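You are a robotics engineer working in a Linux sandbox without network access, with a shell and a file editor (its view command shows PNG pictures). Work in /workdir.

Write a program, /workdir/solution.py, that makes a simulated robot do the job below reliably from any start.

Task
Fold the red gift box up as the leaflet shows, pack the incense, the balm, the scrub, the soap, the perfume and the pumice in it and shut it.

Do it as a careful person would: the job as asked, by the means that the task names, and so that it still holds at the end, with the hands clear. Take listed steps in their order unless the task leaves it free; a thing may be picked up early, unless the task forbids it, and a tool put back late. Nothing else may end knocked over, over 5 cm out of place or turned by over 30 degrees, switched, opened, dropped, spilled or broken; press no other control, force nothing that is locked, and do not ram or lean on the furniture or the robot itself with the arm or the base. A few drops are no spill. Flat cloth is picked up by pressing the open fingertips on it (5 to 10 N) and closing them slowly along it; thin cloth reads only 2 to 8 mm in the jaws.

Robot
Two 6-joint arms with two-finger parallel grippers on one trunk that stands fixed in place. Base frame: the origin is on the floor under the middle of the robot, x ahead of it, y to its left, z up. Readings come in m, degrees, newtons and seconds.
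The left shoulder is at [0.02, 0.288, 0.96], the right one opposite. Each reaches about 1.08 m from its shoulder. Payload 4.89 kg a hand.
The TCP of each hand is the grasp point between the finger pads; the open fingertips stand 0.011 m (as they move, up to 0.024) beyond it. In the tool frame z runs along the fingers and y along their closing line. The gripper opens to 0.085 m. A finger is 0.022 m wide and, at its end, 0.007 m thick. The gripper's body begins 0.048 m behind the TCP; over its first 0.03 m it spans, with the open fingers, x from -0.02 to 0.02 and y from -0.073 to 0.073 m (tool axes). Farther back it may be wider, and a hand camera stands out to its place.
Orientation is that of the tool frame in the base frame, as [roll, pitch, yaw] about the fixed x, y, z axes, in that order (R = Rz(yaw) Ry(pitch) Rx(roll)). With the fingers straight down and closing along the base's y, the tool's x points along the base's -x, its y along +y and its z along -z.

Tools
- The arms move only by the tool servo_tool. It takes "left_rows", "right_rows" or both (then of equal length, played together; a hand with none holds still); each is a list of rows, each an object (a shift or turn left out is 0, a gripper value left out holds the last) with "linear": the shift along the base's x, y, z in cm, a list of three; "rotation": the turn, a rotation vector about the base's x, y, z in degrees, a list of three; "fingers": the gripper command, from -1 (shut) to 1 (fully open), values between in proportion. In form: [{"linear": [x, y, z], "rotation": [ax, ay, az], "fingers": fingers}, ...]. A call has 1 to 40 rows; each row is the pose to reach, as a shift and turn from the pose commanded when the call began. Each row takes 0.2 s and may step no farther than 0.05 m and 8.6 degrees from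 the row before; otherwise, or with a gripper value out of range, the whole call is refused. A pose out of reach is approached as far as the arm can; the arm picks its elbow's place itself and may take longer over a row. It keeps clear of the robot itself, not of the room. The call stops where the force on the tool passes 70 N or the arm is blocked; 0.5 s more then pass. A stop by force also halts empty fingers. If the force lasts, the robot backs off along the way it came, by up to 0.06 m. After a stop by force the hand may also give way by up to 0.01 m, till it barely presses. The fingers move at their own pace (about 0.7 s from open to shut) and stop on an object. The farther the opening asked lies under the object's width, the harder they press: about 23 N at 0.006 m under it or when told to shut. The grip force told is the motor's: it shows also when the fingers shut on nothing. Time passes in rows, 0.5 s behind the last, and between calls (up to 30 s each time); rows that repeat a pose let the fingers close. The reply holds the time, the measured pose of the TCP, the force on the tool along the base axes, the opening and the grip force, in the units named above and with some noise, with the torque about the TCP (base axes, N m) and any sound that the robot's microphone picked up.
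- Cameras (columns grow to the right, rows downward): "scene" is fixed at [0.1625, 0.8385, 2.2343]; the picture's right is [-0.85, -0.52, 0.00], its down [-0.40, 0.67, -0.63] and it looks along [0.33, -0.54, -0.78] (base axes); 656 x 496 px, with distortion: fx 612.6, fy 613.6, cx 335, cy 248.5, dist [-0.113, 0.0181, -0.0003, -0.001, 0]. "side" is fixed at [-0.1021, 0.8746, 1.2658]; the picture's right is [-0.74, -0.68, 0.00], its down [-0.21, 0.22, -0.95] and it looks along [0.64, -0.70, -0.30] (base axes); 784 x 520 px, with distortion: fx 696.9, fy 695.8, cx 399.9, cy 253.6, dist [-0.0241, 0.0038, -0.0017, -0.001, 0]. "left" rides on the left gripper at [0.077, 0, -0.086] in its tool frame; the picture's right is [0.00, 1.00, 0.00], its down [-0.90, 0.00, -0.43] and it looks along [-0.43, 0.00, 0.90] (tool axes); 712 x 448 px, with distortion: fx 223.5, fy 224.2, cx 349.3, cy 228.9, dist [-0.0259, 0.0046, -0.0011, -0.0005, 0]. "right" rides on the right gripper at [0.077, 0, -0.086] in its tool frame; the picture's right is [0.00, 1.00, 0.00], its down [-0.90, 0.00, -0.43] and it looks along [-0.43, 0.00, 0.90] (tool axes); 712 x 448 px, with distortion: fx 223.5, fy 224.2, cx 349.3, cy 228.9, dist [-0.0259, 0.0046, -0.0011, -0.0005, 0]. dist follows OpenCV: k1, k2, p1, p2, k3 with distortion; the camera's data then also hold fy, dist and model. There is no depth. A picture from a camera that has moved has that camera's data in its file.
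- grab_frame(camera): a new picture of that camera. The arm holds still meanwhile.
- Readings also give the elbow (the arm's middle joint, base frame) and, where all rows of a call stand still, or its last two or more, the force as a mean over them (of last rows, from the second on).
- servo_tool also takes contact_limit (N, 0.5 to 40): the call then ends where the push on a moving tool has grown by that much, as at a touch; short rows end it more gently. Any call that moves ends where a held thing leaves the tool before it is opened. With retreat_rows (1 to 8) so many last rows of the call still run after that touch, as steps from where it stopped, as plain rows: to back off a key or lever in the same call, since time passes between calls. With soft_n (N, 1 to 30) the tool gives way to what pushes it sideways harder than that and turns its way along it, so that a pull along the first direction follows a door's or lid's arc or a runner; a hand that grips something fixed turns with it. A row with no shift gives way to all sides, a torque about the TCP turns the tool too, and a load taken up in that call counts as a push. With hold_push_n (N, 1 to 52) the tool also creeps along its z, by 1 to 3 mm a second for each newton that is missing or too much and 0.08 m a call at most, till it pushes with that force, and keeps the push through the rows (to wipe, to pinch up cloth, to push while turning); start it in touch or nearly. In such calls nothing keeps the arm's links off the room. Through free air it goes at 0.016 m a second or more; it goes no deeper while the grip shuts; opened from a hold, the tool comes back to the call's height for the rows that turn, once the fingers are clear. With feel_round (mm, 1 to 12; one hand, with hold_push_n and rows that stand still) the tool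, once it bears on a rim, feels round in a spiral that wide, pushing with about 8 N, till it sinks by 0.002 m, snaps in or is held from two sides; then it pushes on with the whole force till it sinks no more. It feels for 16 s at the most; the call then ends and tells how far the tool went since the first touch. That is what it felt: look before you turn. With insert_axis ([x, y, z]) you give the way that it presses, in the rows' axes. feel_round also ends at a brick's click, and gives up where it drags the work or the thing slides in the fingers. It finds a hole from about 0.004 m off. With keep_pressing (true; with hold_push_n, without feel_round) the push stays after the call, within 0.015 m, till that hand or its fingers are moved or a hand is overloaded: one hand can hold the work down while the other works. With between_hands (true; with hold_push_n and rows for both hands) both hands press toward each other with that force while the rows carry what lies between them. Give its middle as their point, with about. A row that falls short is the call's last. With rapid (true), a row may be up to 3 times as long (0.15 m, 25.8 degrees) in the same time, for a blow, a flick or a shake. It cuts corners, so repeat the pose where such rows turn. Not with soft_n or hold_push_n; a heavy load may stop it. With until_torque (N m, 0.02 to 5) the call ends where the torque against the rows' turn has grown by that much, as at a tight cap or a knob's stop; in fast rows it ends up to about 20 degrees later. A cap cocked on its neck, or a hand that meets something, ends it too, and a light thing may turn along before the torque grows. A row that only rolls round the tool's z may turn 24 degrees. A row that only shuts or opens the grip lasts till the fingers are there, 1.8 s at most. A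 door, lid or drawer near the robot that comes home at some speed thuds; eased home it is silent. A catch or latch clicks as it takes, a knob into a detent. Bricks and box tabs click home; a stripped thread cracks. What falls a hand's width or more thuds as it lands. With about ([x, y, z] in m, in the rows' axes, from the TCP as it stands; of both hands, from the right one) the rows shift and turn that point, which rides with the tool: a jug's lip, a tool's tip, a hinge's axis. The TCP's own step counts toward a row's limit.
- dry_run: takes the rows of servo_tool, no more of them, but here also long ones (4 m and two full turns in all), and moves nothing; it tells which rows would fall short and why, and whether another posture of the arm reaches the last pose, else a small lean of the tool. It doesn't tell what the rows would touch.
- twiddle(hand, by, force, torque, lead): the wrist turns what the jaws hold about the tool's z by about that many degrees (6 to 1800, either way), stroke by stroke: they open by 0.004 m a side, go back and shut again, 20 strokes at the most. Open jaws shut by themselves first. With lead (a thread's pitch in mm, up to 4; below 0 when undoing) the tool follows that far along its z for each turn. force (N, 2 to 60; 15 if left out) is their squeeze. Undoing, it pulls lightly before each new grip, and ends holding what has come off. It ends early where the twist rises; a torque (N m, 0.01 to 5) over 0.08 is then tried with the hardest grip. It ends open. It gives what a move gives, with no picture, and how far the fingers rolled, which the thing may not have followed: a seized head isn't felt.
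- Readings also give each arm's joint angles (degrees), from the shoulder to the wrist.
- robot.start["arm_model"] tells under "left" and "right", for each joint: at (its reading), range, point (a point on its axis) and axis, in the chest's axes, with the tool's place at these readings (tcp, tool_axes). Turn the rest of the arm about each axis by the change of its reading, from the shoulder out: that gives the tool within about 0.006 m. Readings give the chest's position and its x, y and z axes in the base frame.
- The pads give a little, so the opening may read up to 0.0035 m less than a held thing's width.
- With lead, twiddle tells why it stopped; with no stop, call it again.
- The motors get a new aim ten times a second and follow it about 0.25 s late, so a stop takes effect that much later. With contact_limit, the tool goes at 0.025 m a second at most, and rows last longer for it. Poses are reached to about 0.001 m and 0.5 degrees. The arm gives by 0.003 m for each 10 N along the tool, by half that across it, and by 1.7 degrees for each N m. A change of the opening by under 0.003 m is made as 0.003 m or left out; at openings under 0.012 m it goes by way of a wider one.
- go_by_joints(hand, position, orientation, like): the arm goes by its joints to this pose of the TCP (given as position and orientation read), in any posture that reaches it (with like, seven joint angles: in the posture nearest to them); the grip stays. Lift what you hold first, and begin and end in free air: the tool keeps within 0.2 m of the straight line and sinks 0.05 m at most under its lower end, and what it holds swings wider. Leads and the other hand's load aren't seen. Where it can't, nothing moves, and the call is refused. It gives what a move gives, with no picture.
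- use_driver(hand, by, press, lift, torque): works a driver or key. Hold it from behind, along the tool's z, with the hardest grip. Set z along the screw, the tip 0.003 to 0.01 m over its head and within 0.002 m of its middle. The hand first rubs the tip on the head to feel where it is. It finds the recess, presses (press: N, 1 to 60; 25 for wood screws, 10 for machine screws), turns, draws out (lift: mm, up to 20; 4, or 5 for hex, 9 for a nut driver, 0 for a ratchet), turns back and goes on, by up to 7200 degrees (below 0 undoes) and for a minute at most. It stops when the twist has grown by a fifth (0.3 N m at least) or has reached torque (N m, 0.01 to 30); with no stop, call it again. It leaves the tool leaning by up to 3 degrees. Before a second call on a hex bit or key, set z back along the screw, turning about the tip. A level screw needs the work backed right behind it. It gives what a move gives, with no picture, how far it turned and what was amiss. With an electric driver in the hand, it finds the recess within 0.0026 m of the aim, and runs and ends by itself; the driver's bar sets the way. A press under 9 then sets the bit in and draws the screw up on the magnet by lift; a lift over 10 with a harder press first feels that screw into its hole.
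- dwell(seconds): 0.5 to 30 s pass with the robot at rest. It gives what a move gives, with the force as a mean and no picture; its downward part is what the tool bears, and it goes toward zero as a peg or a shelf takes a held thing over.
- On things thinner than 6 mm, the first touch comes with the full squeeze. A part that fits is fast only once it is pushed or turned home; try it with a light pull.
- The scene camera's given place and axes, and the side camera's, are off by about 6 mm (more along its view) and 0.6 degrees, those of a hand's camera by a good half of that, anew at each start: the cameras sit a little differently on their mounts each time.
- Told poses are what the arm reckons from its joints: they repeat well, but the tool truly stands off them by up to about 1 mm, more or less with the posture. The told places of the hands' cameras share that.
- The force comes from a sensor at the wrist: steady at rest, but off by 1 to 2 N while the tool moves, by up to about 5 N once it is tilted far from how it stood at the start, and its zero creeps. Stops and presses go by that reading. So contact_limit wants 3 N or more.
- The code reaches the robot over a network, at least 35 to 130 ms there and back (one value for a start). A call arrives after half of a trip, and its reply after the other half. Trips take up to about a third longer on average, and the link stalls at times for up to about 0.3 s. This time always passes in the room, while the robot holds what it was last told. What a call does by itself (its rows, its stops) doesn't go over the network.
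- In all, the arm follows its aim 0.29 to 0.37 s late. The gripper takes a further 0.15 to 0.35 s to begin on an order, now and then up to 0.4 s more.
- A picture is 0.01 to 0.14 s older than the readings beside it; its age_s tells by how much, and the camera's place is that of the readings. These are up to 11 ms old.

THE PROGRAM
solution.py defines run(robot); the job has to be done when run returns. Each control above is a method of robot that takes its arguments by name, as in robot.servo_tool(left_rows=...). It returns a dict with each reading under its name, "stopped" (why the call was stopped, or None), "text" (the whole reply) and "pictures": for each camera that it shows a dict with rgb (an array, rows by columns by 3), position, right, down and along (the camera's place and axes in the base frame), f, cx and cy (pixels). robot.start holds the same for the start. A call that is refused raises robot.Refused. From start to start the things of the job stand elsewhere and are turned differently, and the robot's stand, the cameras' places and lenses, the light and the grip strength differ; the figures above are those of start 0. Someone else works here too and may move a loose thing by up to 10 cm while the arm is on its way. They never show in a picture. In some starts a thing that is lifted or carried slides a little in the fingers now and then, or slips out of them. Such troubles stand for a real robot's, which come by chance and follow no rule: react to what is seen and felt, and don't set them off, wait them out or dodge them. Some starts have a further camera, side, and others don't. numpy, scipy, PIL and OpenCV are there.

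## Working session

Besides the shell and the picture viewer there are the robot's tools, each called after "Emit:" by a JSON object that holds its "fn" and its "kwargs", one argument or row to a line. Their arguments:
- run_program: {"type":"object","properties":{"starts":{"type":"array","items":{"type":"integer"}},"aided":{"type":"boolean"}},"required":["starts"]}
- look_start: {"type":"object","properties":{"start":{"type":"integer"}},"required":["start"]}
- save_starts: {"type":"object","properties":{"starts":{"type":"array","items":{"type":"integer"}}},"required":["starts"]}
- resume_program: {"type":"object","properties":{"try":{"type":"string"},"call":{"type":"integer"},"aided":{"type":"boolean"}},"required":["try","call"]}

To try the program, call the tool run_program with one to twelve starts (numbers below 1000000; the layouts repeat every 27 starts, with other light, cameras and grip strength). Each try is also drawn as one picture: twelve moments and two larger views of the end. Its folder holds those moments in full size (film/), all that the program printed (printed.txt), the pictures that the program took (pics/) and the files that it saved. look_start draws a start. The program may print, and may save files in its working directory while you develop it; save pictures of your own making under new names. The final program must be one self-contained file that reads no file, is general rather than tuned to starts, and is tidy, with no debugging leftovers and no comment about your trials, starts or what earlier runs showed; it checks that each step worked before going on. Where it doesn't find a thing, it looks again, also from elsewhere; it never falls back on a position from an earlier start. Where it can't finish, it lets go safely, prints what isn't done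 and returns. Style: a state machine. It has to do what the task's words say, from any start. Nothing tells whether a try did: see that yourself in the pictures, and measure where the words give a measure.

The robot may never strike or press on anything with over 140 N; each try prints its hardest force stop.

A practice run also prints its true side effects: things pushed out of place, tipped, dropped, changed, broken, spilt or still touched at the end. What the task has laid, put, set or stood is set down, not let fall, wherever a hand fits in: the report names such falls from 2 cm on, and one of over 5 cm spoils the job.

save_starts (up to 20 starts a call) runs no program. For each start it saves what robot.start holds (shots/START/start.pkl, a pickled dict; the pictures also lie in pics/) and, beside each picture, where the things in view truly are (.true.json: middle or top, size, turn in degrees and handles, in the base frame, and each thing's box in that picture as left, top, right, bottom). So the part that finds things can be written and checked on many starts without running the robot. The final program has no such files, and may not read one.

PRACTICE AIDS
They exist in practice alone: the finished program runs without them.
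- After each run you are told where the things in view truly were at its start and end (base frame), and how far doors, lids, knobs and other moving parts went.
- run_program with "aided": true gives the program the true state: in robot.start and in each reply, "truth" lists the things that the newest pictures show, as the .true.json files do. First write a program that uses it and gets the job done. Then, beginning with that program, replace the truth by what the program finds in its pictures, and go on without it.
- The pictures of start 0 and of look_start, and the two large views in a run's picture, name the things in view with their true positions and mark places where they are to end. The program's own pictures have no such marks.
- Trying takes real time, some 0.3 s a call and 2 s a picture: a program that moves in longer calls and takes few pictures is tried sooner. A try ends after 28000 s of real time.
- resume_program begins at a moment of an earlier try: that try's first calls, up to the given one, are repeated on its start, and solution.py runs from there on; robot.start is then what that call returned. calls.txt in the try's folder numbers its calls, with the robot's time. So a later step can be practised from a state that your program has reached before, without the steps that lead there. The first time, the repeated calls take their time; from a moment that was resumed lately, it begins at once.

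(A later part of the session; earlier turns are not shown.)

```bash
cd /workdir && cat src/g_pack.py src/h_job.py
```

```text
Grasp = namedtuple("Grasp", "hand spin lean width")  # spin: from the item's length to the camera's side
SLOTS = {"incense": (-0.055, 0.022), "balm": (0.0, 0.030), "scrub": (0.055, 0.022),
         "soap": (-0.049, -0.034), "perfume": (0.0, -0.031), "pumice": (0.049, -0.034)}
WIDE, NARROW = 0.022, 0.006  # how much wider than an item the fingers open


def grasp_pose(item, grasp, room):
    """The pose that holds an item, with the fingers open by `room`. They lean only about their closing line."""
    side, (c, s) = np.r_[cs(item.yaw + grasp.spin), 0], cs(grasp.lean)
    R = tool_axes(-UP * c + side * s, side)
    tips = item.p + 0.014 * UP + R[:, 2] * (0.008 - HALF_FINGER * abs(s)) / c
    return tips_at(tips, R, grasp.width)._replace(w=grasp.width + room)


def clearance(pose, points):
    """How far points stay from the hand's fingers, body and camera."""
    x, y, z = ((points - tips_of(pose)) @ pose.R).T
    y, back = np.abs(y), -z
    outer = pose.w / 2 + np.interp(back, [0.015, 0.051, 0.09], [PAD, 0.031, 0.055])
    fingers = [np.abs(x) - np.interp(back, [0.03, 0.06, 0.1], [HALF_FINGER, 0.02, 0.04]), y - outer, z]
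    camera = [np.abs(x - 0.06) - 0.04, y - 0.03, 0.075 - back]
    return min(np.max(part, axis=0).min() for part in (fingers, camera))


class Packer:
    """Picks items up and sets them down."""

    def __init__(self, arms, scene):
        self.arms, self.scene = arms, scene
        self.taken_from = None

    def reaches(self, hand, pose):
        ends = np.add(self.scene.table.ends, (0.035, -0.02))
        return all(self.arms.reaches(hand, shifted(pose, by), ends) for by in (0, 0.04 * UP, -0.09 * pose.R[:, 2]))

    def park(self, *hands):
        """Take hands up and out of the way."""
        arms, level = self.arms, self.scene.table.z
        poses = {hand: overview_pose(hand, 0, level) for hand in hands}
        paths = {hand: arms.way_over(hand, pose, level + 0.25) for hand, pose in poses.items() if np.linalg.norm(pose.p - arms.aim[hand].p) > 0.01}
        if paths:
            arms.move_both(paths)

    def grasp_for(self, item, upright=False):
        """The best way to take an item, and how wide to open. An upright grasp is one that fits into the box."""
        kind, points, options = KINDS[item.name], self.scene.obstacles(item.name), []
        points = points[np.linalg.norm(points[:, :2] - item.p[:2], axis=1) < 0.2]
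        points = np.vstack([points, item.p + UP])
        for spin, lean, room in itertools.product(range(0, 360, 15 if is_tin(item.name) else 90), (0, 10, -10, 20, 30, 40), (WIDE, WIDE / 2)):
            width = kind.length if spin % 180 else kind.width
            awkward = lean > 20 or width > kind.width
            if not (upright and awkward):
                grasp = Grasp(None, spin, lean, width)
                gap = clearance(grasp_pose(item, grasp, room), points)
                cost = abs(lean) / 10 + 4 * awkward + 2 * (room < WIDE) + 1000 * max(0.005 - gap, 0) + 0.5 * cs(item.yaw + spin)[0]
                options += [(cost + 6 * ((hand == "left") != (item.p[1] > 0)), grasp._replace(hand=hand), room) for hand in HANDS if gap > -0.008]
        for _, grasp, room in sorted(options, key=lambda option: option[0]):
            if self.reaches(grasp.hand, grasp_pose(item, grasp, room)):
                return grasp, room
        return None

    def level_between(self, a, b):
        """How high a hand with an item has to pass between two points."""
        edges = self.scene.box.edges()
        line = np.linspace(a[:2], b[:2], 12)
        near = np.linalg.norm(edges[:, None, :2] - line, axis=2).min(axis=1) < 0.07
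        return max(edges[near, 2].max(initial=0), self.scene.table.z + 0.022) + 0.04

    def hover(self, name):
        """Bring a hand over an item, until its camera finds the item where the hand expects it."""
        arms, scene = self.arms, self.scene
        for _ in range(4):
            item = scene.items[name]
            plan = self.grasp_for(item)
            if not plan:
                raise Trouble("the %s can't be reached" % name)
            grasp, room = plan
            pose = grasp_pose(item, grasp, room)
            pose = shifted(pose, -0.09 * pose.R[:, 2])
            self.park(*(hand for hand in HANDS if hand != grasp.hand))
            arms.arrive(grasp.hand, *arms.way_over(grasp.hand, pose, self.level_between(arms.aim[grasp.hand].p, pose.p) + 0.03))
            found = scene.sight(grasp.hand, name)
            if not found:
                raise Trouble("the %s is not where it was" % name)
            twist = (found.yaw - item.yaw + 90) % 180 - 90
            scene.items[name] = found._replace(yaw=item.yaw + twist)
            if np.linalg.norm(found.p - item.p) < 0.008 and abs(twist) < 8:
                return grasp, room
        raise Trouble("the %s doesn't stay in one place" % name)

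    def take(self, name, grasp, room):
        arms, hand = self.arms, grasp.hand
        pose = grasp_pose(self.scene.items[name], grasp, room)
        arms.arrive(hand, shifted(pose, -0.09 * pose.R[:, 2]), shifted(pose, -0.06 * pose.R[:, 2]))
        if arms.touch(hand, pose.p - arms.aim[hand].p, limit=6, step=0.005):
            if np.linalg.norm(arms.aim[hand].p - pose.p) > 0.005:
                raise Trouble("a finger came down on something at the %s" % name)
            arms.move(hand, shifted(pose, 0.003 * UP))
        arms.grip(hand, 0.0)
        arms.move(hand, arms.aim[hand], rest=1)
        if not -0.006 < arms.measured(hand).w - grasp.width < 0.003:
            arms.grip(hand, pose.w)
            raise Trouble("the %s is not between the fingers" % name)
        arms.carrying, self.taken_from = True, (name, grasp)
        arms.move(hand, shifted(arms.aim[hand], 0.03 * UP), step=0.015)

    def set_down(self, item, grasp):
        """Carry what the hand holds to where `item` is to lie, feel it onto the ground and let go."""
        arms, hand = self.arms, grasp.hand
        pose = grasp_pose(item, grasp, NARROW)
        above = shifted(pose, UP * (self.level_between(pose.p, pose.p) - pose.p[2]))._replace(w=0.0)
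        arms.arrive(hand, *arms.way_over(hand, above, self.level_between(arms.aim[hand].p, pose.p)))
        if arms.measured(hand).w < grasp.width - 0.008:
            raise Trouble("the %s has slipped from the fingers" % item.name)
        early = arms.touch(hand, pose.p + 0.006 * UP - arms.aim[hand].p, limit=6, step=0.005)
        if not early and not arms.touch(hand, -0.012 * UP, limit=4, step=0.002):
            raise Trouble("the %s met no ground" % item.name)
        if arms.aim[hand].p[2] > pose.p[2] + 0.012:
            raise Trouble("the %s came down on something" % item.name)
        arms.grip(hand, pose.w)
        arms.carrying, self.taken_from = False, None
        self.scene.items[item.name] = item
        arms.arrive(hand, shifted(arms.aim[hand], -0.03 * pose.R[:, 2]), shifted(arms.aim[hand], -0.09 * pose.R[:, 2]), step=0.015)

    def spot_for(self, name, grasp, in_the_way):
        """The nearest free place on the table from where the item can be taken upright."""
        item, table, points = self.scene.items[name], self.scene.table, self.scene.obstacles(name)
        spots = Grid((table.edge + 0.06, table.ends[0] + 0.07), (table.edge + 0.4, table.ends[1] - 0.07), 0.015).xy.reshape(-1, 2)
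        gaps = cKDTree(points[:, :2]).query(spots)[0]
        order = np.argsort(np.linalg.norm(spots - item.p[:2], axis=1) + 3 * np.maximum(0.075 - gaps, 0))
        for spot in spots[order][gaps[order] > 0.045]:
            moved = item._replace(p=np.append(spot, table.z))
            if not in_the_way(moved, 0.02):
                for yaw in item.yaw + np.array([0, 30, -30, 60, -60, 90, -90, 135, -135, 180]):
                    moved = moved._replace(yaw=yaw)
                    pose = grasp_pose(moved, grasp, NARROW)
                    if clearance(pose, points) > 0.01 and self.reaches(grasp.hand, pose) and self.grasp_for(moved, upright=True):
                        return moved
        raise Trouble("there is no free place for the %s" % name)

    def slot_for(self, name, grasp):
        """Where the item goes in the box: its own slot, or the nearest that leaves room for it and the hand. None if none does."""
        box, points = self.scene.box, self.scene.obstacles(name)
        points = points[np.linalg.norm(points[:, :2] - box.origin[:2], axis=1) < 0.25]
        tree, options = cKDTree(points[points[:, 2] < box.origin[2] + 0.03, :2]), []
        for du, dv, quarter in itertools.product(SLOT_SHIFTS, SLOT_SHIFTS, range(4)):
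            item = Item(name, box.at(SLOTS[name][0] + du, SLOTS[name][1] + dv, CARD), box.heading + 90 * quarter - grasp.spin, 1.0)
            if is_inside(box, item, 0.0):
                gap = min(clearance(grasp_pose(item, grasp, NARROW), points) + 0.002, tree.query(item_rim(item)[:, :2])[0].min())
                if gap > 0.002 and tree.query(item.p[:2])[0] > KINDS[name].width / 2 + 0.002:
                    options.append((np.hypot(du, dv) + 0.05 * (quarter % 2 != is_tin(name)) + 3 * max(0.005 - gap, 0), item))
        for _, item in sorted(options, key=lambda option: option[0]):
            if self.reaches(grasp.hand, grasp_pose(item, grasp, NARROW)):
                return item
        return None


SLOT_SHIFTS = [0] + [sign * shift for shift in (0.003, 0.007, 0.015, 0.03, 0.055, 0.08, 0.105) for sign in (1, -1)]


def is_inside(box, item, slack):
    """Whether an item lies within the part of the floor panel that the lid's wings and flap leave free."""
    return (np.abs(box.local(item_rim(item))[:, :2]) < np.add((0.087, 0.062), slack)).all()


TABLE_HEIGHT = 0.75  # a usual one, for the first look
TRIES = 4
STATES = {"survey": "finding the box and the six things",
          "clear": "moving things out of the box's way",
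          "align": "sliding the box to where it is worked on",
          "calibrate": "measuring the blank",
          "far_side": "folding up the far side",
          "near_side": "folding up the near side",
          "back_ears": "folding in the back ears",
          "front_ears": "folding in the front ears",
          "front_wall": "raising the front wall",
          "lock": "locking the inner wall",
          "far_wing": "creasing the lid's far wing",
          "near_wing": "creasing the lid's near wing",
          "flap": "creasing the lid's flap",
          "back_wall": "raising the back wall",
          "pack": "packing the six things",
          "shut": "shutting the lid"}


class Job:
    """The state machine: each state is a method that checks its own result and returns the next state."""

    def __init__(self, robot):
        self.arms = Arms(robot)
        self.scene = Scene(robot, self.arms)
        self.folder, self.packer = Folder(self.arms, self.scene), Packer(self.arms, self.scene)
        self.troubles = (Trouble, robot.Refused)
        self.failures, self.visits = Counter(), Counter()
        self.resume, self.packed, self.fresh = "calibrate", [], False

    box = property(lambda self: self.scene.box)

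    def run(self, state="survey"):
        while state:
            try:
                self.visits[state] += 1
                state = getattr(self, state)()
            except self.troubles as trouble:
                state = self.after_trouble(state, trouble)

    def after_trouble(self, state, trouble):
        """Let go, and tell the state to go on with: the same again, a new survey, or none."""
        print("Trouble in %s: %s" % (STATES[state], trouble))
        self.failures[state, len(self.packed)] += 1
        try:
            self.withdraw()
        except self.troubles as worse:
            print("Trouble in letting go: %s" % worse)
        if self.failures[state, len(self.packed)] >= TRIES:
            names = list(STATES)
            pending = names[names.index(self.resume if state in names[:3] else state):]
            print("Not done: %s. Packed: %s." % ("; ".join(STATES[name] for name in pending), ", ".join(self.packed) or "nothing"))
            return None
        if isinstance(trouble, Astray) or state == "pack":
            self.resume = state
            return "survey"
        return "survey" if state == "clear" else state

    def withdraw(self):
        """Put back what is held, open fingers that pinch card, and rise clear of everything."""
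        arms = self.arms
        arms.pressing.clear()
        self.fresh = False
        if self.packer.taken_from:
            name, grasp = self.packer.taken_from
            try:
                if arms.measured(grasp.hand).w > grasp.width - 0.008:
                    self.packer.set_down(self.scene.items[name], grasp)
            finally:
                arms.carrying, self.packer.taken_from = False, None
        for hand in HANDS:
            arms.sync(hand)
            if arms.measured(hand).w > arms.aim[hand].w + 0.002:
                arms.grip(hand, arms.measured(hand).w + 0.012)
            if self.scene.box and arms.aim[hand].p[2] < self.folder.safe_level():
                arms.touch(hand, UP * (self.folder.safe_level() - arms.aim[hand].p[2]), limit=30, step=0.01)
        apart = (arms.aim["left"].p - arms.aim["right"].p) * (1, 1, 0)
        if np.linalg.norm(apart) < 0.25:
            arms.move_both({hand: [shifted(arms.aim[hand], way * unit(apart))] for hand, way in zip(HANDS, (0.06, -0.06))})

    # Looking

    def overview(self, number):
        level = self.scene.table.z if self.scene.table else TABLE_HEIGHT
        poses = {hand: overview_pose(hand, number, level) for hand in HANDS}
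        self.arms.move_both({hand: self.arms.way_over(hand, pose, pose.p[2] - 0.1) for hand, pose in poses.items()}, rest=3)
        self.fresh = False
        return [self.scene.view(hand) for hand in HANDS]

    def locate(self, doubted=()):
        self.scene.track(self.folder.views_from({hand: self.folder.lookout(hand) for hand in HANDS}), doubted)
        self.fresh = True

    def work_place(self):
        """Along the table's front edge, with the near flaps beyond it; once the lid is up, wholly on the table."""
        table, sign = self.scene.table, -np.sign(self.box.V[1])
        inset = 0.12 if self.box.angles["back wall"] > 5 else 0.055
        return Box([table.edge + inset, 0.04 * sign, table.z], -90 * sign, self.box.angles)

    def is_placed(self, tolerance):
        goal, lid_up = self.work_place(), self.box.angles["back wall"] > 5
        misses = [np.abs(self.box.at(0, v) - goal.at(0, v))[:2] for v in (-FLOOR_V, FLOOR_V if lid_up else FLAP_V)]
        return (np.max(misses, axis=0) < tolerance * np.array([1.5 if lid_up else 1, 2])).all()

    def begin(self, *doubted):
        """Every step on the box starts from a fresh look, with both hands above it."""
        if not self.fresh:
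            self.locate(doubted)
        self.fresh = False
        if not self.is_placed(0.012):
            raise Astray("the box lies away from its place")

    def check(self, **expected):
        """Look whether panels stand as they should: each is given with its likely, least and greatest angle."""
        expected = {name.replace("_", " "): angles for name, angles in expected.items()}
        self.box.angles.update({name: angles[0] for name, angles in expected.items()})
        self.locate(expected)
        for name, (_, least, most) in expected.items():
            if not least <= self.box.angles[name] <= most:
                raise Trouble("the %s stands at %.0f degrees" % (name, self.box.angles[name]))

    def in_the_way(self, item, margin=0.0):
        """Whether an item lies where the box slides along, or where the fingers work round it."""
        box, goal, rim = self.box, self.work_place(), item_rim(item)
        u, v, _ = goal.local(rim).T
        if box.angles["back wall"] < 5 and ((u > -0.195 - margin) & (v > -0.232 - margin) & (v < 0.37 + margin)).any():
            return True
        gaps = []
        for t in np.linspace(0, 1, 9):
            moved = Box(box.origin + t * (goal.origin - box.origin), box.heading + t * (goal.heading - box.heading), box.angles)
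            gaps.append(min(-cv2.pointPolygonTest(cv2.convexHull(np.float32(panel[:, :2])), tuple(item.p[:2]), True) for panel in moved.corners()))
        reach = np.linalg.norm((rim - item.p)[:, :2], axis=1).max() + 0.015 + margin
        return min(gaps) < (reach if margin else min(reach, gaps[0] - 0.002))

    def loose_items(self):
        return [name for name in KINDS if name not in self.packed]

    def blocking_items(self):
        items = [self.scene.items[name] for name in self.loose_items()]
        return [item.name for item in items if not is_inside(self.box, item, 0.02) and self.in_the_way(item)]

    # States

    def survey(self):
        scene, again = self.scene, self.failures["survey", len(self.packed)]
        views = self.overview(2 * again)
        if self.resume == "calibrate" and (again or not scene.table):
            scene.box, scene.table = find_blank(views, TABLE_HEIGHT), None
            self.box.origin[2] = self.folder.feel_table()
        scene.track(views)
        views += self.overview(2 * again + 1)
        if scene.track(views[2:]) > 0.03:
            raise Trouble("the box has moved")
        scene.table = scene.table or Table(views, self.box)
        scene.find_items(views + [scene.view("scene")], self.loose_items())
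        return "clear" if self.blocking_items() else "align"

    def clear(self):
        if self.visits["clear"] > 2 * TRIES:
            raise Trouble("things keep lying in the way")
        for name in self.blocking_items():
            grasp, room = self.packer.hover(name)
            self.shift_item(name, grasp, room)
        return "survey"

    def shift_item(self, name, grasp, room):
        spot = self.packer.spot_for(name, grasp, self.in_the_way)
        self.packer.take(name, grasp, room)
        self.packer.set_down(spot, grasp)

    def align(self):
        for _ in range(8):
            if self.is_placed(0.007):
                return self.resume
            self.folder.drag(self.work_place())
            self.locate()
        raise Trouble("the box doesn't follow the fingers")

    def calibrate(self):
        """Opposed views of the flat blank tell how the hands' cameras sit."""
        scene, views = self.scene, []
        for spin, u, z in ((90, -0.06, 0.12), (180, 0.04, 0.14), (-50, 0.07, 0.20), (0, 0, 0.17)):
            views += self.folder.views_from({hand: self.folder.lookout(hand, spin, u, z) for hand in HANDS})
        scene.box, agreeing = fit_outline(self.box, views, {"x": 0.01, "y": 0.01, "heading": 2}, HANDS)
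        if agreeing < 0.8 * sum(len(view.outline_matches(self.box, 12)[0]) for view in views):
            raise Trouble("the views of the blank don't agree")
        table = Table(self.overview(0), self.box)
        if abs(table.edge - scene.table.edge) < 0.015:
            scene.table.edge = table.edge
        self.resume = "far_side"
        self.locate()
        return "align"

    def far_side(self):
        self.begin("far side")
        folder = self.folder
        folder.hold(folder.back, 0.03, 0.0, toward=35, lean=30)
        box = self.box
        folder.fold_flat(folder.front, Flap(box.at(-FLOOR_U, -0.035, CARD / 2), -box.U, WALL, -box.V, box.U), box.angles["far side"], 150, 0.0025)
        folder.let_go(folder.back)
        self.check(far_side=(76, 60, 100))
        return "near_side"

    def near_side(self):
        self.begin("near side")
        folder = self.folder
        folder.hold(folder.back, -0.02, 0.02)
        box = self.box
        folder.fold_overhang(folder.front, Flap(box.at(FLOOR_U, -0.03, CARD / 2), box.U, WALL, -box.V, box.U, 0.0), 157)
        folder.let_go(folder.back)
        self.check(near_side=(78, 60, 100))
        return "back_ears"

    def fold_ears(self, end, hand, holder, sv):
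        ears = {"far %s ear" % end: -1, "near %s ear" % end: 1}
        self.begin(*ears)
        self.folder.hold(holder, 0.0, -sv * 0.105, force=20)
        for name, su in ears.items():
            if self.box.angles[name] < 70:
                self.folder.fold_ear(hand, su, sv)
        self.folder.let_go(holder)
        self.check(**dict.fromkeys(ears, (88, 70, 110)))

    def back_ears(self):
        self.fold_ears("back", self.folder.back, self.folder.front, 1)
        return "front_ears"

    def front_ears(self):
        self.fold_ears("front", self.folder.front, self.folder.back, -1)
        return "front_wall"

    def front_wall(self):
        self.begin("front wall")
        folder = self.folder
        folder.hold(folder.back, 0.0, 0.03)
        box = self.box
        flap = Flap(box.at(0, -FLOOR_V, CARD / 2), -box.V, WALL + WALL_TOP + INNER_WALL, box.U, -box.V)
        folder.fold_flat(folder.front, flap, box.angles["front wall"], 96, 0.002)
        folder.let_go(folder.back)
        self.check(front_wall=(44, 30, 85))
        return "lock"

    def lock(self):
        self.begin("front wall")
        folder = self.folder
        folder.hold_side(folder.back)
        box = self.box
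        folder.fold_flat(folder.front, Flap(box.at(FLOOR_U, -0.03, CARD / 2), box.U, WALL, -box.V, box.U, 0.0), 70, 90, 0.002)
        box.angles.update({"wall top": 38, "inner wall": 20})
        self.arms.clicks = 0
        folder.roll_front(folder.front)
        folder.seat_tabs(folder.back, folder.front)
        if not self.arms.clicks:
            raise Trouble("the tabs didn't click home")
        self.scene.locked = ("front wall", "wall top", "inner wall", "far side", "near side", "far front ear", "near front ear")
        box.angles.update(dict.fromkeys(self.scene.locked, 90.0))
        return "far_wing"

    def far_wing(self):
        self.begin("far wing")
        folder = self.folder
        folder.hold(folder.front, 0.02, 0.1865, toward=35, lean=30)
        box = self.box
        folder.fold_flat(folder.back, Flap(box.at(-WING_U, 0.2215, CARD / 2), -box.U, WING, box.V, box.U), box.angles["far wing"], 178, 0.0025)
        folder.let_go(folder.front)
        self.check(far_wing=(92, 85, 110))
        return "near_wing"

    def near_wing(self):
        self.begin("near wing")
        folder = self.folder
        folder.hold(folder.front, -0.02, 0.18)
        box = self.box
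        folder.fold_overhang(folder.back, Flap(box.at(WING_U, 0.2215, CARD / 2), box.U, WING, box.V, box.U, 0.0), 178)
        folder.let_go(folder.front)
        self.check(near_wing=(92, 85, 110))
        return "flap"

    def flap(self):
        self.begin("flap")
        folder = self.folder
        folder.hold(folder.front, -0.02, 0.18)
        box = self.box
        folder.fold_flat(folder.back, Flap(box.at(-0.02, FLAP_V, CARD / 2), box.V, FLAP, box.U, box.V), box.angles["flap"], 100, 0.003)
        folder.let_go(folder.front)
        self.check(flap=(51, 38, 70))
        return "back_wall"

    def back_wall(self):
        self.begin("back wall")
        folder = self.folder
        folder.hold(folder.front, 0.0, 0.03)
        box = self.box
        u = max(0.075, box.at(0, FLAP_V)[0] - self.scene.table.edge + 0.016)
        folder.fold_overhang(folder.back, Flap(box.at(u, FLOOR_V, CARD / 2), box.V, FLAP_V - FLOOR_V, box.U, box.V, 0.0), 93, 20, 0.04)
        folder.let_go(folder.front)
        self.check(back_wall=(36, 24, 70))
        self.resume = "pack"
        return "survey"

    def pack(self):
        """The next item goes into the box; one that lies awkwardly is first set down at a handier place."""
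        name, packer, scene = self.loose_items()[0], self.packer, self.scene
        self.begin()
        for _ in range(TRIES):
            grasp, room = packer.hover(name)
            if is_inside(self.box, scene.items[name], 0.002):
                break
            slot = packer.slot_for(name, grasp) if grasp.lean <= 20 and grasp.width == KINDS[name].width else None
            if not slot:
                self.shift_item(name, grasp, room)
                continue
            packer.take(name, grasp, room)
            packer.set_down(slot, grasp)
            item = scene.sight(grasp.hand, name)
            if item and is_inside(self.box, item, 0.004):
                break
        else:
            raise Trouble("the %s is not in the box" % name)
        self.packed.append(name)
        return "pack" if self.loose_items() else "shut"

    def shut(self):
        self.begin("back wall", "lid")
        folder = self.folder
        folder.hold_rim(folder.front)
        folder.shut_lid(folder.back, folder.front)
        self.box.angles.update({"back wall": 89, "flap": 88})
        self.check(lid=(91, 87, 96))
        self.overview(0)
        print("Done: the box is folded, packed and shut.")
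        return None


def run(robot):
    Job(robot).run()
```

```bash
cd /workdir && cat src/e_scene.py src/x_dev.py lg.sh mk.sh
```

```text
OVERVIEWS = ((0.72, 0.30, 0.42, 10), (0.80, 0.19, 0.36, 10), (0.84, 0.34, 0.34, 0), (0.74, 0.24, 0.44, 20))  # x, |y|, height, lean


def overview_pose(hand, number, table):
    """One of the poses from which a hand's camera sees its half of the table."""
    x, y, height, lean = OVERVIEWS[number % len(OVERVIEWS)]
    c, s = cs(lean)
    return Pose(np.array([x, y if hand == "left" else -y, table + height]), tool_axes(-UP * c + AHEAD * s, -AHEAD), 0.0)


class Scene:
    """What the cameras have shown: the table, the box, the items and whatever else stands about."""

    def __init__(self, robot, arms):
        self.robot, self.arms = robot, arms
        self.mounts = {camera: np.zeros(6) for camera in HANDS + ("scene",)}
        self.table = self.box = self.clutter = None
        self.items, self.locked = {}, ()

    def view(self, camera):
        picture = self.robot.grab_frame(camera=camera)["pictures"][camera]
        return View(camera, picture, self.arms.measured(camera).w if camera in HANDS else 0.0, self.mounts)

    def track(self, views, doubted=()):
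        """Find the box again, and the angles of panels that may be anywhere. Returns how far the box has moved."""
        def with_angles(box):
            for name in doubted:
                trials = [box.changed({name: angle - box.angles[name]}) for angle in range(0, 91 if "wall" in name else 111, 6)]
                best = max(trials, key=lambda trial: overlap(trial, views))
                if overlap(best, views) > overlap(box, views) + 40:
                    box = best
            bent = {name: 4 for name, angle in box.angles.items() if angle > 5 and name not in self.locked}
            return fit_outline(box, views, {"x": 0.01, "y": 0.01, "heading": 2, **bent})

        before = self.box
        trials = [with_angles(box) for box in (before, climb(before, views, {"x": 0.02, "y": 0.02, "heading": 5}, 3))]
        box, agreeing = max(trials, key=lambda trial: trial[1])
        if agreeing < 20 * len(views):
            raise Trouble("the box's outline is not where the red is")
        self.box = box
        return max(np.linalg.norm(box.at(0, v) - before.at(0, v)) for v in (-FLOOR_V, FLAP_V))

    def level(self, point):
        """The height that an item at this place stands on."""
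        u, v, _ = self.box.local(point)
        return self.table.z + CARD * (abs(u) < FLOOR_U and abs(v) < FLOOR_V)

    def find_items(self, views, names):
        """Look for items all over the table, the most striking colours first, and note what else stands there."""
        table = self.table
        colours = [Colours(view, table, self.box) for view in views]
        low, high = (table.edge, table.ends[0]), (table.edge + 0.6, table.ends[1])
        for name in names:
            self.items.pop(name, None)
        for name in sorted(names, key=GREYS.__contains__):
            item = find_item(name, colours, low, high, table.z, [other.p for other in self.items.values()])
            if item.score < 0.3:
                raise Trouble("the %s is not in sight" % name)
            self.items[name] = item._replace(p=np.append(item.p[:2], self.level(item.p)))
        grid = Grid(low, high, 0.005)
        free = sum(np.nan_to_num(seen.plan(seen.masks["bare"] & ~seen.dark, grid, table.z)) for seen in colours if seen.view.camera in HANDS)
        taken = np.uint8(free < 0.5)
        for item in self.items.values():
            taken[np.linalg.norm(grid.xy - item.p[:2], axis=2) < 0.036] = 0
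        self.clutter = grid.xy[cv2.morphologyEx(taken, cv2.MORPH_OPEN, np.ones((5, 5))) > 0]

    def sight(self, hand, name):
        """Find an item again with the camera of the hand that hovers over it; None if it isn't there."""
        item, colours = self.items[name], Colours(self.view(hand), self.table, self.box)
        others = [other.p for other in self.items.values() if other.name != name]
        for reach in (0.03, 0.13):
            found = find_item(name, [colours], item.p[:2] - reach, item.p[:2] + reach, item.p[2], others)
            if found.score > 0.5:
                self.items[name] = found._replace(p=np.append(found.p[:2], self.level(found.p)))
                return self.items[name]
        return None

    def obstacles(self, without):
        """Points on everything but one item that a hand could run into."""
        edges = self.box.edges()
        points = [edges[edges[:, 2] > self.table.z + 0.006]]
        points += [item_rim(item) for item in self.items.values() if item.name != without]
        points += [np.c_[self.clutter, np.full(len(self.clutter), self.table.z + z)] for z in (0.015, 0.04, 0.07)]
        return np.vstack(points)


def item_rim(item):
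    """Points round the top of an item."""
    kind, (c, s) = KINDS[item.name], cs(np.arange(0, 360, 7.5))
    rim = np.c_[c, s] if is_tin(item.name) else np.clip(np.sqrt(2) * np.c_[c, s], -1, 1)
    return item.p + np.c_[rim * (kind.length / 2, kind.width / 2), np.full(len(c), kind.height)] @ turn(UP, item.yaw).T


# ---- dev only ----
import time, pickle
np.set_printoptions(precision=4,suppress=True,linewidth=200)
SHORT={'right side':'rs','left side':'ls','right front ear':'rfe','left front ear':'lfe','right back ear':'rbe','left back ear':'lbe','front wall':'fw','wall top':'wt','inner wall':'iw','back wall':'bw','lid':'lid','lid flap':'flap','right lid wing':'rw','left lid wing':'lw'}
PIV={'right side':(.1015,0),'left side':(-.1015,0),'right front ear':(.1266,-.0783),'left front ear':(-.1266,-.0783),'right back ear':(.1266,.0783),'left back ear':(-.1266,.0783),'front wall':(0,-.0815),'wall top':(0,-.1306),'inner wall':(0,-.1374),'back wall':(0,.0815),'lid':(0,.1305),'lid flap':(0,.2835),'right lid wing':(.097,.2072),'left lid wing':(-.097,.2072)}
TRUE={}; LOG=open('log.txt','w'); NOW={'t':0,'n':0}
def log(*a): print('%4d %5.0f'%(NOW['n'],NOW['t']),*a,file=LOG,flush=True)
def note(r):
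    NOW['n']+=1; NOW['t']=r.get('time',NOW['t']); t=r.get('truth') or []
    if isinstance(t,dict): t=t.get('things',t)
    NOW['new']={x['name'].replace('red gift box ','').replace('red gift ',''):x for x in t}; TRUE.update(NOW['new'])
def angles(T): return ' '.join(f"{s}={T[n]['now']:.0f}" for n,s in SHORT.items() if n in T and abs(T[n]['now'])>0.7)
def true_box():
    T=NOW['new']; b=TRUE['box']; a=np.radians(b['yaw']); c=np.array(b['centre'][:2])
    N=[n for n in PIV if n in T and T[n]['pivot'][2]<0.7445 and not ('ear' in n)]
    P=np.array([(0,0)]+[PIV[n] for n in N]); Q=np.array([c]+[T[n]['pivot'][:2] for n in N])
    x=least_squares(lambda x: np.r_[(P@turn(UP,np.degrees(x[2]))[:2,:2].T+x[:2]-Q).ravel(),0.06*(x[2]-a)],np.r_[c,a]).x
    return Box([x[0],x[1],0.74],np.degrees(x[2])+90)
PREV={}
def DELTA(b):
    out=[]
    now=(tuple(b.get('centre',())),b.get('yaw'))
    if PREV.get('box')!=now: out.append('box%s %s'%(list(now[0]),now[1])); PREV['box']=now
    for n,s in SHORT.items():
        if n in NOW['new'] and abs(NOW['new'][n]['now']-PREV.get(n,0))>1.5: PREV[n]=NOW['new'][n]['now']; out.append('%s=%.0f'%(s,PREV[n]))
    for n in KINDS:
        if n in NOW['new']:
            c=np.array(NOW['new'][n]['centre'])
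            if n in PREV and np.linalg.norm(c-PREV[n])>0.0025: out.append('%s%s'%(n,c.tolist())); PREV[n]=c
            PREV.setdefault(n,c)
    return ' '.join(out)
class Spy:
    def __init__(s,r): s.r=r; s.start=r.start; s.Refused=r.Refused; s.job=None
    def grab_frame(s,**k):
        r=s.r.grab_frame(**k); note(r); return r
    def servo_tool(s,**k):
        r=s.r.servo_tool(**k); note(r)
        import inspect
        who='<'.join([f.function for f in inspect.stack(0)[2:9] if f.function not in ('play','move','move_both','arrive','run','wrapped','<module>','_run_code','_run_module_code','run_path')][:2])
        H=[h for h in HANDS if h+'_rows' in k]; b=TRUE.get('box',{}); ax=s.job.box.axes if s.job and s.job.box else np.eye(3)
        log('  .',who,*['%s F%s w%.1f'%(h[0],np.round(np.array(r.get(h+'_mean force') or r[h+'_ft_force'])@ax,0),1000*r[h+'_opening']) for h in H],DELTA(b),(r['stopped'] or '')[:70].replace('stopped in ','').replace('the force on the tool changed by as much as was asked','TOUCH').replace('the force on the tool changed by','TOUCH'),*[l for l in r['text'].split('\n') if 'heard' in l])
        return r
def spy(cls,name,after):
    f=getattr(cls,name)
    def wrapped(self,*a,**k):
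        t=time.time(); r=f(self,*a,**k); after(self,r,a,time.time()-t); return r
    setattr(cls,name,wrapped)
def both(b):
    n,f=('right','left') if b.V[1]<0 else ('left','right')
    for k,v in b.angles.items():
        name=k.replace('near',n).replace('far',f).replace('wing','lid wing').replace('flap','lid flap')
        if name in TRUE: yield k,v,TRUE[name]['now']
_fit=fit_outline
def fit_outline(*a,**k):
    r=_fit(*a,**k); NOW['agree']=NOW.get('agree',[])[-1:]+[r[1]]; return r
def a_track(s,r,a,dt):
    b=s.box; e=''
    if 'box' in TRUE: t=true_box(); e='err %s %.2f'%((1000*(b.origin-t.origin)).round(1),b.heading-t.heading)
    log('track',len(a[0]),b.origin,'%.1f'%b.heading,e,'n%d mv %.1f'%(max(NOW['agree']),1000*r),' '.join('%s=%.0f/%.0f'%(k,v,t) for k,v,t in both(b) if abs(v-t)>5 or k in (a[1] if len(a)>1 else ())),'%.1fs'%dt if dt>1 else '')
def ierr(it):
    if it is None: return 'None'
    e=''
    if it.name in TRUE: T=TRUE[it.name]; e=' err %s %.0f'%((1000*(it.p[:2]-T['centre'][:2])).round(0),0 if is_tin(it.name) else (it.yaw-T['yaw']+90)%180-90)
    return '%s %s %.0f s%.2f%s'%(it.name,it.p.round(3),it.yaw,it.score,e)
spy(Scene,'track',a_track)
spy(Scene,'sight',lambda s,r,a,dt: log('sight',ierr(r),'uv',r and s.box.local(r.p).round(3),'%.1fs'%dt))
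spy(Scene,'find_items',lambda s,r,a,dt: log('items','%.1fs'%dt,'table %.4f %.3f'%(s.table.z,s.table.edge),np.round(s.table.ends,3),*['\n           '+ierr(i) for i in s.items.values()]))
spy(Packer,'hover',lambda s,r,a,dt: log('hover',a[0],r,'%.1fs'%dt))
spy(Packer,'spot_for',lambda s,r,a,dt: log('spot',r.p,r.yaw,'%.1fs'%dt))
spy(Packer,'slot_for',lambda s,r,a,dt: log('slot',r and (s.scene.box.local(r.p).round(3),round(r.yaw)),'%.1fs'%dt))
spy(Packer,'set_down',lambda s,r,a,dt: log('set',a[0].name,TRUE.get(a[0].name)))
spy(Job,'after_trouble',lambda s,r,a,dt: log('TROUBLE',a[0],a[1],'->',r))
def save(job,nxt):
    sc=job.scene
    st=dict(state=nxt,mounts=sc.mounts,table=sc.table and vars(sc.table),box=sc.box and (sc.box.origin,sc.box.heading,sc.box.angles),clutter=sc.clutter,items={k:tuple(v) for k,v in sc.items.items()},resume=job.resume,locked=sc.locked,packed=job.packed,model=job.arms.robot.start['arm_model'])
    pickle.dump(st,open('state_%03d.pkl'%NOW['n'],'wb')); log('STATE ->',nxt,{c:(1000*m).round(1).tolist() for c,m in sc.mounts.items() if m.any()} if nxt=='align' else '')
for _n in STATES: spy(Job,_n,lambda s,r,a,dt: save(s,r))
def run(robot):
    robot=Spy(robot); state='survey'
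    st=pickle.loads(bytes.fromhex(RESUME)) if RESUME else None
    if st: robot.start.setdefault('arm_model',st['model']); NOW['n']=st['n']
    job=robot.job=Job(robot)
    if st:
        sc=job.scene; state=st['state']; sc.mounts.update(st['mounts']); sc.table=Table.__new__(Table); vars(sc.table).update(st['table'])
        sc.box=Box(*st['box']); sc.clutter=st['clutter']; sc.items={k:Item(*v) for k,v in st['items'].items()}; job.resume=st['resume']; sc.locked=st.get('locked',()); job.packed=st['packed']
    if STOP:
        setattr(job,STOP,lambda: None)
    job.run(state)
#!/bin/bash
# lg.sh RUN [from [to]] : brief log (no servo lines); lg.sh -v RUN from to : all lines; lg.sh -t RUN: troubles only
V=0; if [ "$1" = -v ]; then V=1; shift; fi
if [ "$1" = -t ]; then for d in /workdir/runs/$2*; do echo "== $d $(tail -1 $d/log.txt | cut -c1-40)"; grep "TROUBLE\|heard\|passed\|blocked" $d/log.txt | grep -v "click, click" | cut -c1-${W:-170}; done; exit; fi
for d in /workdir/runs/$1*; do echo "== $d"; awk -v a=${2:-0} -v b=${3:-99999} -v V=$V '{ if ($1 ~ /^[0-9]+$/) n=$1; if (n>=a && n<=b && (V || $3!="." || /heard|blocked|passed/)) print }' $d/log.txt | cut -c1-${W:-200}; done
#!/bin/bash
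# mk.sh [dev [STOP_STATE|-] [state.pkl]]   (no args: the final program)
cd /workdir; cat src/[a-w]_*.py > solution.py
if [ "$1" = dev ]; then cat src/x_dev.py >> solution.py
python3 - "$2" "$3" >> solution.py <<'P'
import sys,pickle
stop,f=sys.argv[1:3]; h=''
if f:
    st=pickle.load(open(f,'rb')); st['n']=int(f[-7:-4]); h=pickle.dumps(st).hex()
print('STOP=%r\nRESUME=%r'%('' if stop=='-' else stop,h))
P
fi
python3 -m py_compile solution.py; date
```

```bash
cd /workdir && cat src/d_vision.py
```

```text
RED_RATIO = 1.8  # red over green, between the card's and the table's


def sample(image, pixels, outside=0):
    x, y = (np.ascontiguousarray(pixels[..., i], np.float32) for i in (0, 1))
    return cv2.remap(image, x, y, cv2.INTER_LINEAR, borderValue=outside)


class View:
    """A picture and its camera. `mounts` holds how each camera truly sits: a turn and a shift in its own axes."""

    def __init__(self, camera, picture, opening, mounts):
        self.camera, self.mounts = camera, mounts
        self.position = np.array(picture["position"])
        self.axes = np.column_stack([picture[key] for key in ("right", "down", "along")])
        self.focal = np.array([picture["f"], picture.get("fy", picture["f"])])
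        self.centre = np.array([picture["cx"], picture["cy"]])
        self.distortion = picture.get("dist", np.zeros(5))
        self.rgb = cv2.GaussianBlur(picture["rgb"].astype(np.float32), (0, 0), 0.8) + 2
        y, x = (np.indices(self.rgb.shape[:2]).T - self.centre[::-1]).T / self.focal[0]
        fingers = (y > 0.135) & (np.abs(x) < (opening / 2 + 0.013) / 0.12 + 1.9 * (y - 0.135)) if camera in HANDS else y > 9
        self.seen = np.float32(~fingers)
        r, g, b = self.rgb.transpose(2, 0, 1)
        red = (r > RED_RATIO * g) & (g < 1.6 * b) & (r > 20)
        bright = g > 0.3 * np.percentile(g, 80)
        self.evidence = np.where(red, 1, -np.float32(bright)) * self.seen

    def eye(self):
        return self.position + self.axes @ self.mounts[self.camera][3:]

    def project(self, points):
        """Pixels of points; those far outside the picture are kept on their side of it."""
        local = (points - self.eye()) @ self.axes @ Rotation.from_rotvec(self.mounts[self.camera][:3]).as_matrix()
        depth = np.maximum(local[..., 2], np.linalg.norm(local[..., :2], axis=-1) * (0.3 if self.camera in HANDS else 0.8))
        x, y = local[..., 0] / depth, local[..., 1] / depth
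        k1, k2, p1, p2, k3 = self.distortion
        r2 = x * x + y * y
        radial = 1 + r2 * (k1 + r2 * (k2 + r2 * k3))
        bent = [x * radial + 2 * p1 * x * y + p2 * (r2 + 2 * x * x), y * radial + 2 * p2 * x * y + p1 * (r2 + 2 * y * y)]
        return np.stack(bent, axis=-1) * self.focal + self.centre

    def silhouette(self, corners):
        mask = np.zeros(self.seen.shape, np.uint8)
        pixels = np.int32(16 * self.project(np.vstack(corners)))
        for panel in np.split(pixels, np.cumsum([len(points) for points in corners])[:-1]):
            cv2.fillConvexPoly(mask, cv2.convexHull(panel), 1, shift=4)
        return mask

    def outline_matches(self, box, reach):
        """The model's edge points on its silhouette, their outward normals, and where red ends along these."""
        turns, points = box.placements()[0][EDGE_PANEL], box.edges()
        face, rim = (np.einsum("nij,nj->ni", turns, normals) for normals in (EDGE_FACE, EDGE_RIM))
        sight = points - self.eye()
        index = np.flatnonzero(np.sum(face * sight, axis=1) * np.sum(rim * sight, axis=1) < 0)
        pixels, along, outward = (self.project((points + 0.001 * by)[index]) for by in (0, np.cross(face, rim), face + rim))
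        normals = (along - pixels)[:, ::-1] * (1, -1)
        normals *= (np.sign(np.sum(normals * (outward - pixels), axis=1)) / np.linalg.norm(normals, axis=1))[:, None]
        ray = lambda start, offsets: start[:, None] + normals[:, None] * np.array(offsets)[:, None]
        offsets = np.arange(-reach, reach + 0.1, 0.5)
        red = sample(self.evidence, ray(pixels, offsets)) > 0.3
        ends = red[:, :-1] & ~red[:, 1:]
        end = pixels + normals * offsets[1:][np.argmin(np.where(ends, np.abs(offsets[1:]), 1e3), axis=1)][:, None]
        good = ends.any(axis=1) & (sample(self.evidence, ray(end, [-3, 4, 6])) * (1, -1, -1) > 0.9).all(axis=1)
        good &= ~sample(self.silhouette(box.corners()), ray(pixels, [3, 5])).any(axis=1)
        green = sample(self.rgb[..., 1], ray(end, np.arange(-3.25, 4.5, 0.5)))
        dark = np.clip((green[:, -1:] - green) / np.maximum(green[:, -1:] - green[:, :1], 1), 0, 1)
        found = end + normals * (0.5 * dark.sum(axis=1, keepdims=True) - 3.5)
        return index[good], normals[good], found[good]


def overlap(box, views):
    """Red pixels under the model's silhouette, less the plainly not red ones."""
    corners = box.corners()
    return sum(np.sum(view.evidence * view.silhouette(corners)) for view in views)


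def climb(box, views, strides, halvings):
    """Move the model by ever shorter strides while it covers the red better."""
    best = overlap(box, views)
    for scale in 0.5 ** np.arange(halvings):
        moved = True
        while moved:
            moved = False
            for key, sign in itertools.product(strides, (1, -1)):
                trial = box.changed({key: sign * scale * strides[key]})
                score = overlap(trial, views)
                if score > best:
                    box, best, moved = trial, score, True
    return box


def fit_outline(box, views, spreads, cameras=()):
    """Fit the model's outline to the pictures, and with it the mounts of the cameras named.

    `spreads` tells what may change and by about how much. Returns the box and the number of edge points that agree."""
    mounts, start = views[0].mounts, box
    scale = np.r_[list(spreads.values()), np.tile([0.007] * 3 + [0.004] * 3, len(cameras)), 0.5]

    def apply(x):
        values = x * scale
        mounts.update(zip(cameras, values[len(spreads):-1].reshape(-1, 6)))
        return start.changed(dict(zip(spreads, values))), values[-1]

    def misses(x):
        box, bleed = apply(x)
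        points = box.edges()
        return np.concatenate([np.sum((view.project(points[index]) - found) * normals, axis=1) + bleed
                               for view, (index, normals, found) in zip(views, matches)])

    x = np.zeros(len(scale))
    for reach in (12, 6, 3, 2):
        matches = [view.outline_matches(apply(x)[0], reach) for view in views]
        x = least_squares(lambda x: np.r_[misses(x), 0.5 * x], x, loss="cauchy", f_scale=reach / 4, max_nfev=12).x
    return apply(x)[0], int(np.sum(np.abs(misses(x)) < 1.2))


class Grid:
    """A level patch of the room, seen from above: rows run along x, columns along y."""

    def __init__(self, low, high, cell):
        self.cell = cell
        self.xy = np.stack(np.meshgrid(*(np.arange(a, b, cell) for a, b in zip(low, high)), indexing="ij"), axis=-1)

    def pixels(self, view, z):
        return view.project(np.dstack([self.xy, np.full(self.xy.shape[:2], z)]))


def find_blank(views, table):
    """The flat blank, from the largest red patch on the table."""
    grid = Grid((0.4, -0.8), (1.3, 0.8), 0.005)
    red = sum(sample(view.evidence, grid.pixels(view, table)) for view in views) > 0.5
    count, labels, stats, _ = cv2.connectedComponentsWithStats(np.uint8(red))
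    if count < 2:
        raise Trouble("the blank is not in sight")
    patch = grid.xy[labels == 1 + np.argmax(stats[1:, cv2.CC_STAT_AREA])]
    length = np.linalg.eigh(np.cov(patch.T))[1][:, 1]
    trials = []
    for way in (length, -length):
        box = Box(np.r_[patch.mean(axis=0) - 0.055 * way, table], np.degrees(np.arctan2(way[1], way[0])))
        box = climb(box, views, {"x": 0.02, "y": 0.02, "z": 0.02, "heading": 6}, 3)
        trials.append(fit_outline(box, views, {"x": 0.02, "y": 0.02, "z": 0.02, "heading": 5}))
    box, agreeing = max(trials, key=lambda trial: trial[1])
    if agreeing < 80:
        raise Trouble("the red patch doesn't look like the blank")
    return box


class Table:
    """The table top: its height, its front edge's x and its two ends' y."""

    def __init__(self, views, box):
        self.z = box.origin[2]
        grid = Grid((0.4, -1.0), (1.0, 1.0), 0.002)
        x, y = grid.xy[:, 0, 0], grid.xy[0, :, 1]
        plans = [np.where(sample(view.seen * (cv2.dilate(view.evidence, np.ones((9, 9))) < 0.5), grid.pixels(view, self.z))[..., None] > 0.99,
                          np.log(sample(view.rgb, grid.pixels(view, self.z)) + 1), np.nan) for view in views]
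        inside = x < box.origin[0]
        self.edge = self.first_step([plan[inside][::-1, np.abs(y) < 0.45] for plan in plans], x[inside][::-1])
        self.ends = []
        for sign in (-1, 1):
            outer = np.flatnonzero(sign * y > 0.4)[::sign]
            self.ends.append(self.first_step([plan[x > self.edge + 0.01][:, outer].swapaxes(0, 1) for plan in plans], y[outer]))

    @staticmethod
    def first_step(plans, places):
        """Where, going through the rows, the colour first changes along nearly a whole row."""
        change = np.linalg.norm(np.concatenate([plan[6:] - plan[:-6] for plan in plans], axis=1), axis=2)
        strength = np.array([np.nanpercentile(row, 20) if np.isfinite(row).sum() > 120 else 0 for row in change])
        first = np.flatnonzero(strength > np.clip(0.4 * strength.max(), 0.025, 0.11))
        if not len(first):
            raise Trouble("the table's edge is not in sight")
        near = slice(first[0], first[0] + 8)
        return np.average(places[3:-3][near], weights=strength[near] ** 3)


Kind = namedtuple("Kind", "length width height hue")  # hue: log red/green and log blue/green against the table's
KINDS = {"incense": Kind(0.045, 0.045, 0.022, None),
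         "balm": Kind(0.045, 0.045, 0.022, (-0.35, -0.07)),
         "scrub": Kind(0.045, 0.045, 0.022, (0.04, -0.56)),
         "soap": Kind(0.052, 0.036, 0.020, (0.29, 0.16)),
         "perfume": Kind(0.058, 0.028, 0.022, (0.07, 0.44)),
         "pumice": Kind(0.050, 0.034, 0.019, (-0.05, 0.09))}
GREYS = ("incense", "pumice")
Item = namedtuple("Item", "name p yaw score")  # p: the middle of its underside; yaw: of its length


def is_tin(name):
    return KINDS[name].length == KINDS[name].width


class Colours:
    """Which pixels of a view have an item's colour, and which show bare ground. Labels have the pumice's colour."""

    def __init__(self, view, table, box):
        self.view = view
        log = np.log(view.rgb)
        hue = log[..., [0, 2]] - log[..., 1:2]
        top = Grid((table.edge, table.ends[0]), (table.edge + 0.4, table.ends[1]), 0.004).pixels(view, table.z)
        plain = sample(hue, top)[sample(view.evidence, top) < -0.99]
        hue -= np.median(plain, axis=0) if len(plain) else 0
        near = np.float32((np.abs(hue).max(axis=2) < 0.07) & (view.evidence < 0))[..., None]
        hue -= cv2.blur(hue * near, (101, 101)) / (cv2.blur(near, (101, 101))[..., None] + 0.02)
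        around = cv2.morphologyEx(cv2.medianBlur(np.uint8(view.rgb[..., 0].clip(0, 255)), 5), cv2.MORPH_CLOSE, np.ones((91, 91)))
        dark = view.rgb[..., 0] < 0.5 * around
        card = (view.evidence > 0) & (cv2.dilate(view.silhouette(box.corners()), np.ones((15, 15))) > 0)
        self.masks = {"incense": dark & (np.abs(hue).max(axis=2) < 0.25)}
        for name, kind in list(KINDS.items())[1:]:
            size, (a, b) = np.linalg.norm(kind.hue), unit(kind.hue)
            toward, aside = hue @ (a, b), np.abs(hue @ (-b, a))
            self.masks[name] = (toward > 0.5 * size) & (toward < 1.8 * size + 0.05) & (aside < 0.05 + 0.2 * toward)
        tray = view.silhouette([box.tray()]) > 0
        coloured = np.any([self.masks[name] for name in KINDS if name not in GREYS], axis=0)
        grey = tray & ~coloured & (view.rgb[..., 0] < 1.6 * view.rgb[..., 1])
        for name in GREYS:
            self.masks[name] = np.where(tray, grey, self.masks[name])
        table_top = (np.abs(hue).max(axis=2) < 0.15) & ~self.masks["pumice"]
        self.masks["bare"] = np.where(tray, ~grey, table_top | card)
        self.dark = dark & ~tray

    def plan(self, mask, grid, z):
        """A mask laid on a level; NaN where the camera doesn't see."""
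        pixels = grid.pixels(self.view, z)
        return np.where(sample(self.view.seen, pixels) > 0.99, sample(np.float32(mask), pixels), np.nan)

    def match(self, name, grid, z, yaws):
        """How well the item's top and the bare ground around it match, for each yaw and cell."""
        kind, masks = KINDS[name], self.masks
        body, top = (np.nan_to_num(self.plan(mask, grid, z + kind.height)) for mask in (masks[name], masks[name] | masks["pumice"]))
        lettering = np.ones((int(0.0025 / grid.cell) * 2 + 1,) * 2)
        body, top = (cv2.morphologyEx(plan, cv2.MORPH_CLOSE, lettering) for plan in (body, top))
        ground = masks["bare"] & ~masks[name] & ~(self.dark & (name == "incense"))
        bare = np.nan_to_num(np.fmax(self.plan(ground, grid, z), self.plan(ground, grid, z + kind.height)), nan=0.5)
        half = int(0.045 / grid.cell)
        x, y = np.mgrid[-half:half + 1, -half:half + 1] * grid.cell

        def mean(image, depth):
            kernel = np.float32(np.clip(depth / grid.cell + 0.5, 0, 1))
            return cv2.filter2D(image, -1, kernel / kernel.sum(), borderType=cv2.BORDER_CONSTANT).clip(0, 1)

        scores = []
        for c, s in map(cs, yaws):
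            along, across = np.abs(x * c + y * s), np.abs(y * c - x * s)
            depth = kind.width / 2 - np.hypot(x, y) if is_tin(name) else np.minimum(kind.length / 2 - along, kind.width / 2 - across)
            score = mean(bare, np.minimum(-depth, depth + 0.008)) ** 2
            if is_tin(name):
                score *= mean(body, depth)
            else:
                score *= mean(top, depth) * np.sqrt(mean(body, np.minimum(depth, across - 0.3 * kind.width)))
            scores.append(score)
        return np.array(scores)


def find_item(name, colours, low, high, z, taken=()):
    """The best match for an item between two corners, away from places that are taken. Steep views count most."""
    def within(grid, low, high):
        return ((grid.xy > low) & (grid.xy < high)).all(axis=2)

    grid, yaws = Grid(np.subtract(low, 0.045), np.add(high, 0.045), 0.002), [0] if is_tin(name) else np.arange(0, 180, 12)
    scores, weights = [], []
    for seen in colours:
        down = seen.view.eye()[2] - z
        steep = down ** 2 / (down ** 2 + np.sum((grid.xy - seen.view.eye()[:2]) ** 2, axis=2))
        weights.append(steep ** 2 * (cv2.erode(sample(seen.view.seen, grid.pixels(seen.view, z + 0.02)), np.ones((15, 15))) > 0.99))
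        scores.append(seen.match(name, grid, z, yaws))
    votes = [weight * cv2.dilate(score.max(axis=0), np.ones((7, 7))) for weight, score in zip(weights, scores)]
    total = sum(votes) / (sum(weights) + 0.02) * within(grid, low, high)
    for place in taken:
        total *= np.linalg.norm(grid.xy - place[:2], axis=2) > 0.027
    cell = np.unravel_index(np.argmax(total), total.shape)
    best = np.argmax([vote[cell] for vote in votes])
    near = scores[best] * within(grid, grid.xy[cell] - 0.007, grid.xy[cell] + 0.007)
    k, i, j = np.unravel_index(np.argmax(near), near.shape)
    place, yaws = grid.xy[i, j], [0] if is_tin(name) else yaws[k] + np.arange(-9, 10, 1.5)
    grid = Grid(place - 0.049, place + 0.049, 0.0007)
    near = colours[best].match(name, grid, z, yaws) * within(grid, place - 0.004, place + 0.004)
    k, i, j = np.unravel_index(np.argmax(near), near.shape)
    return Item(name, np.r_[grid.xy[i, j], z], yaws[k], total[cell])
```

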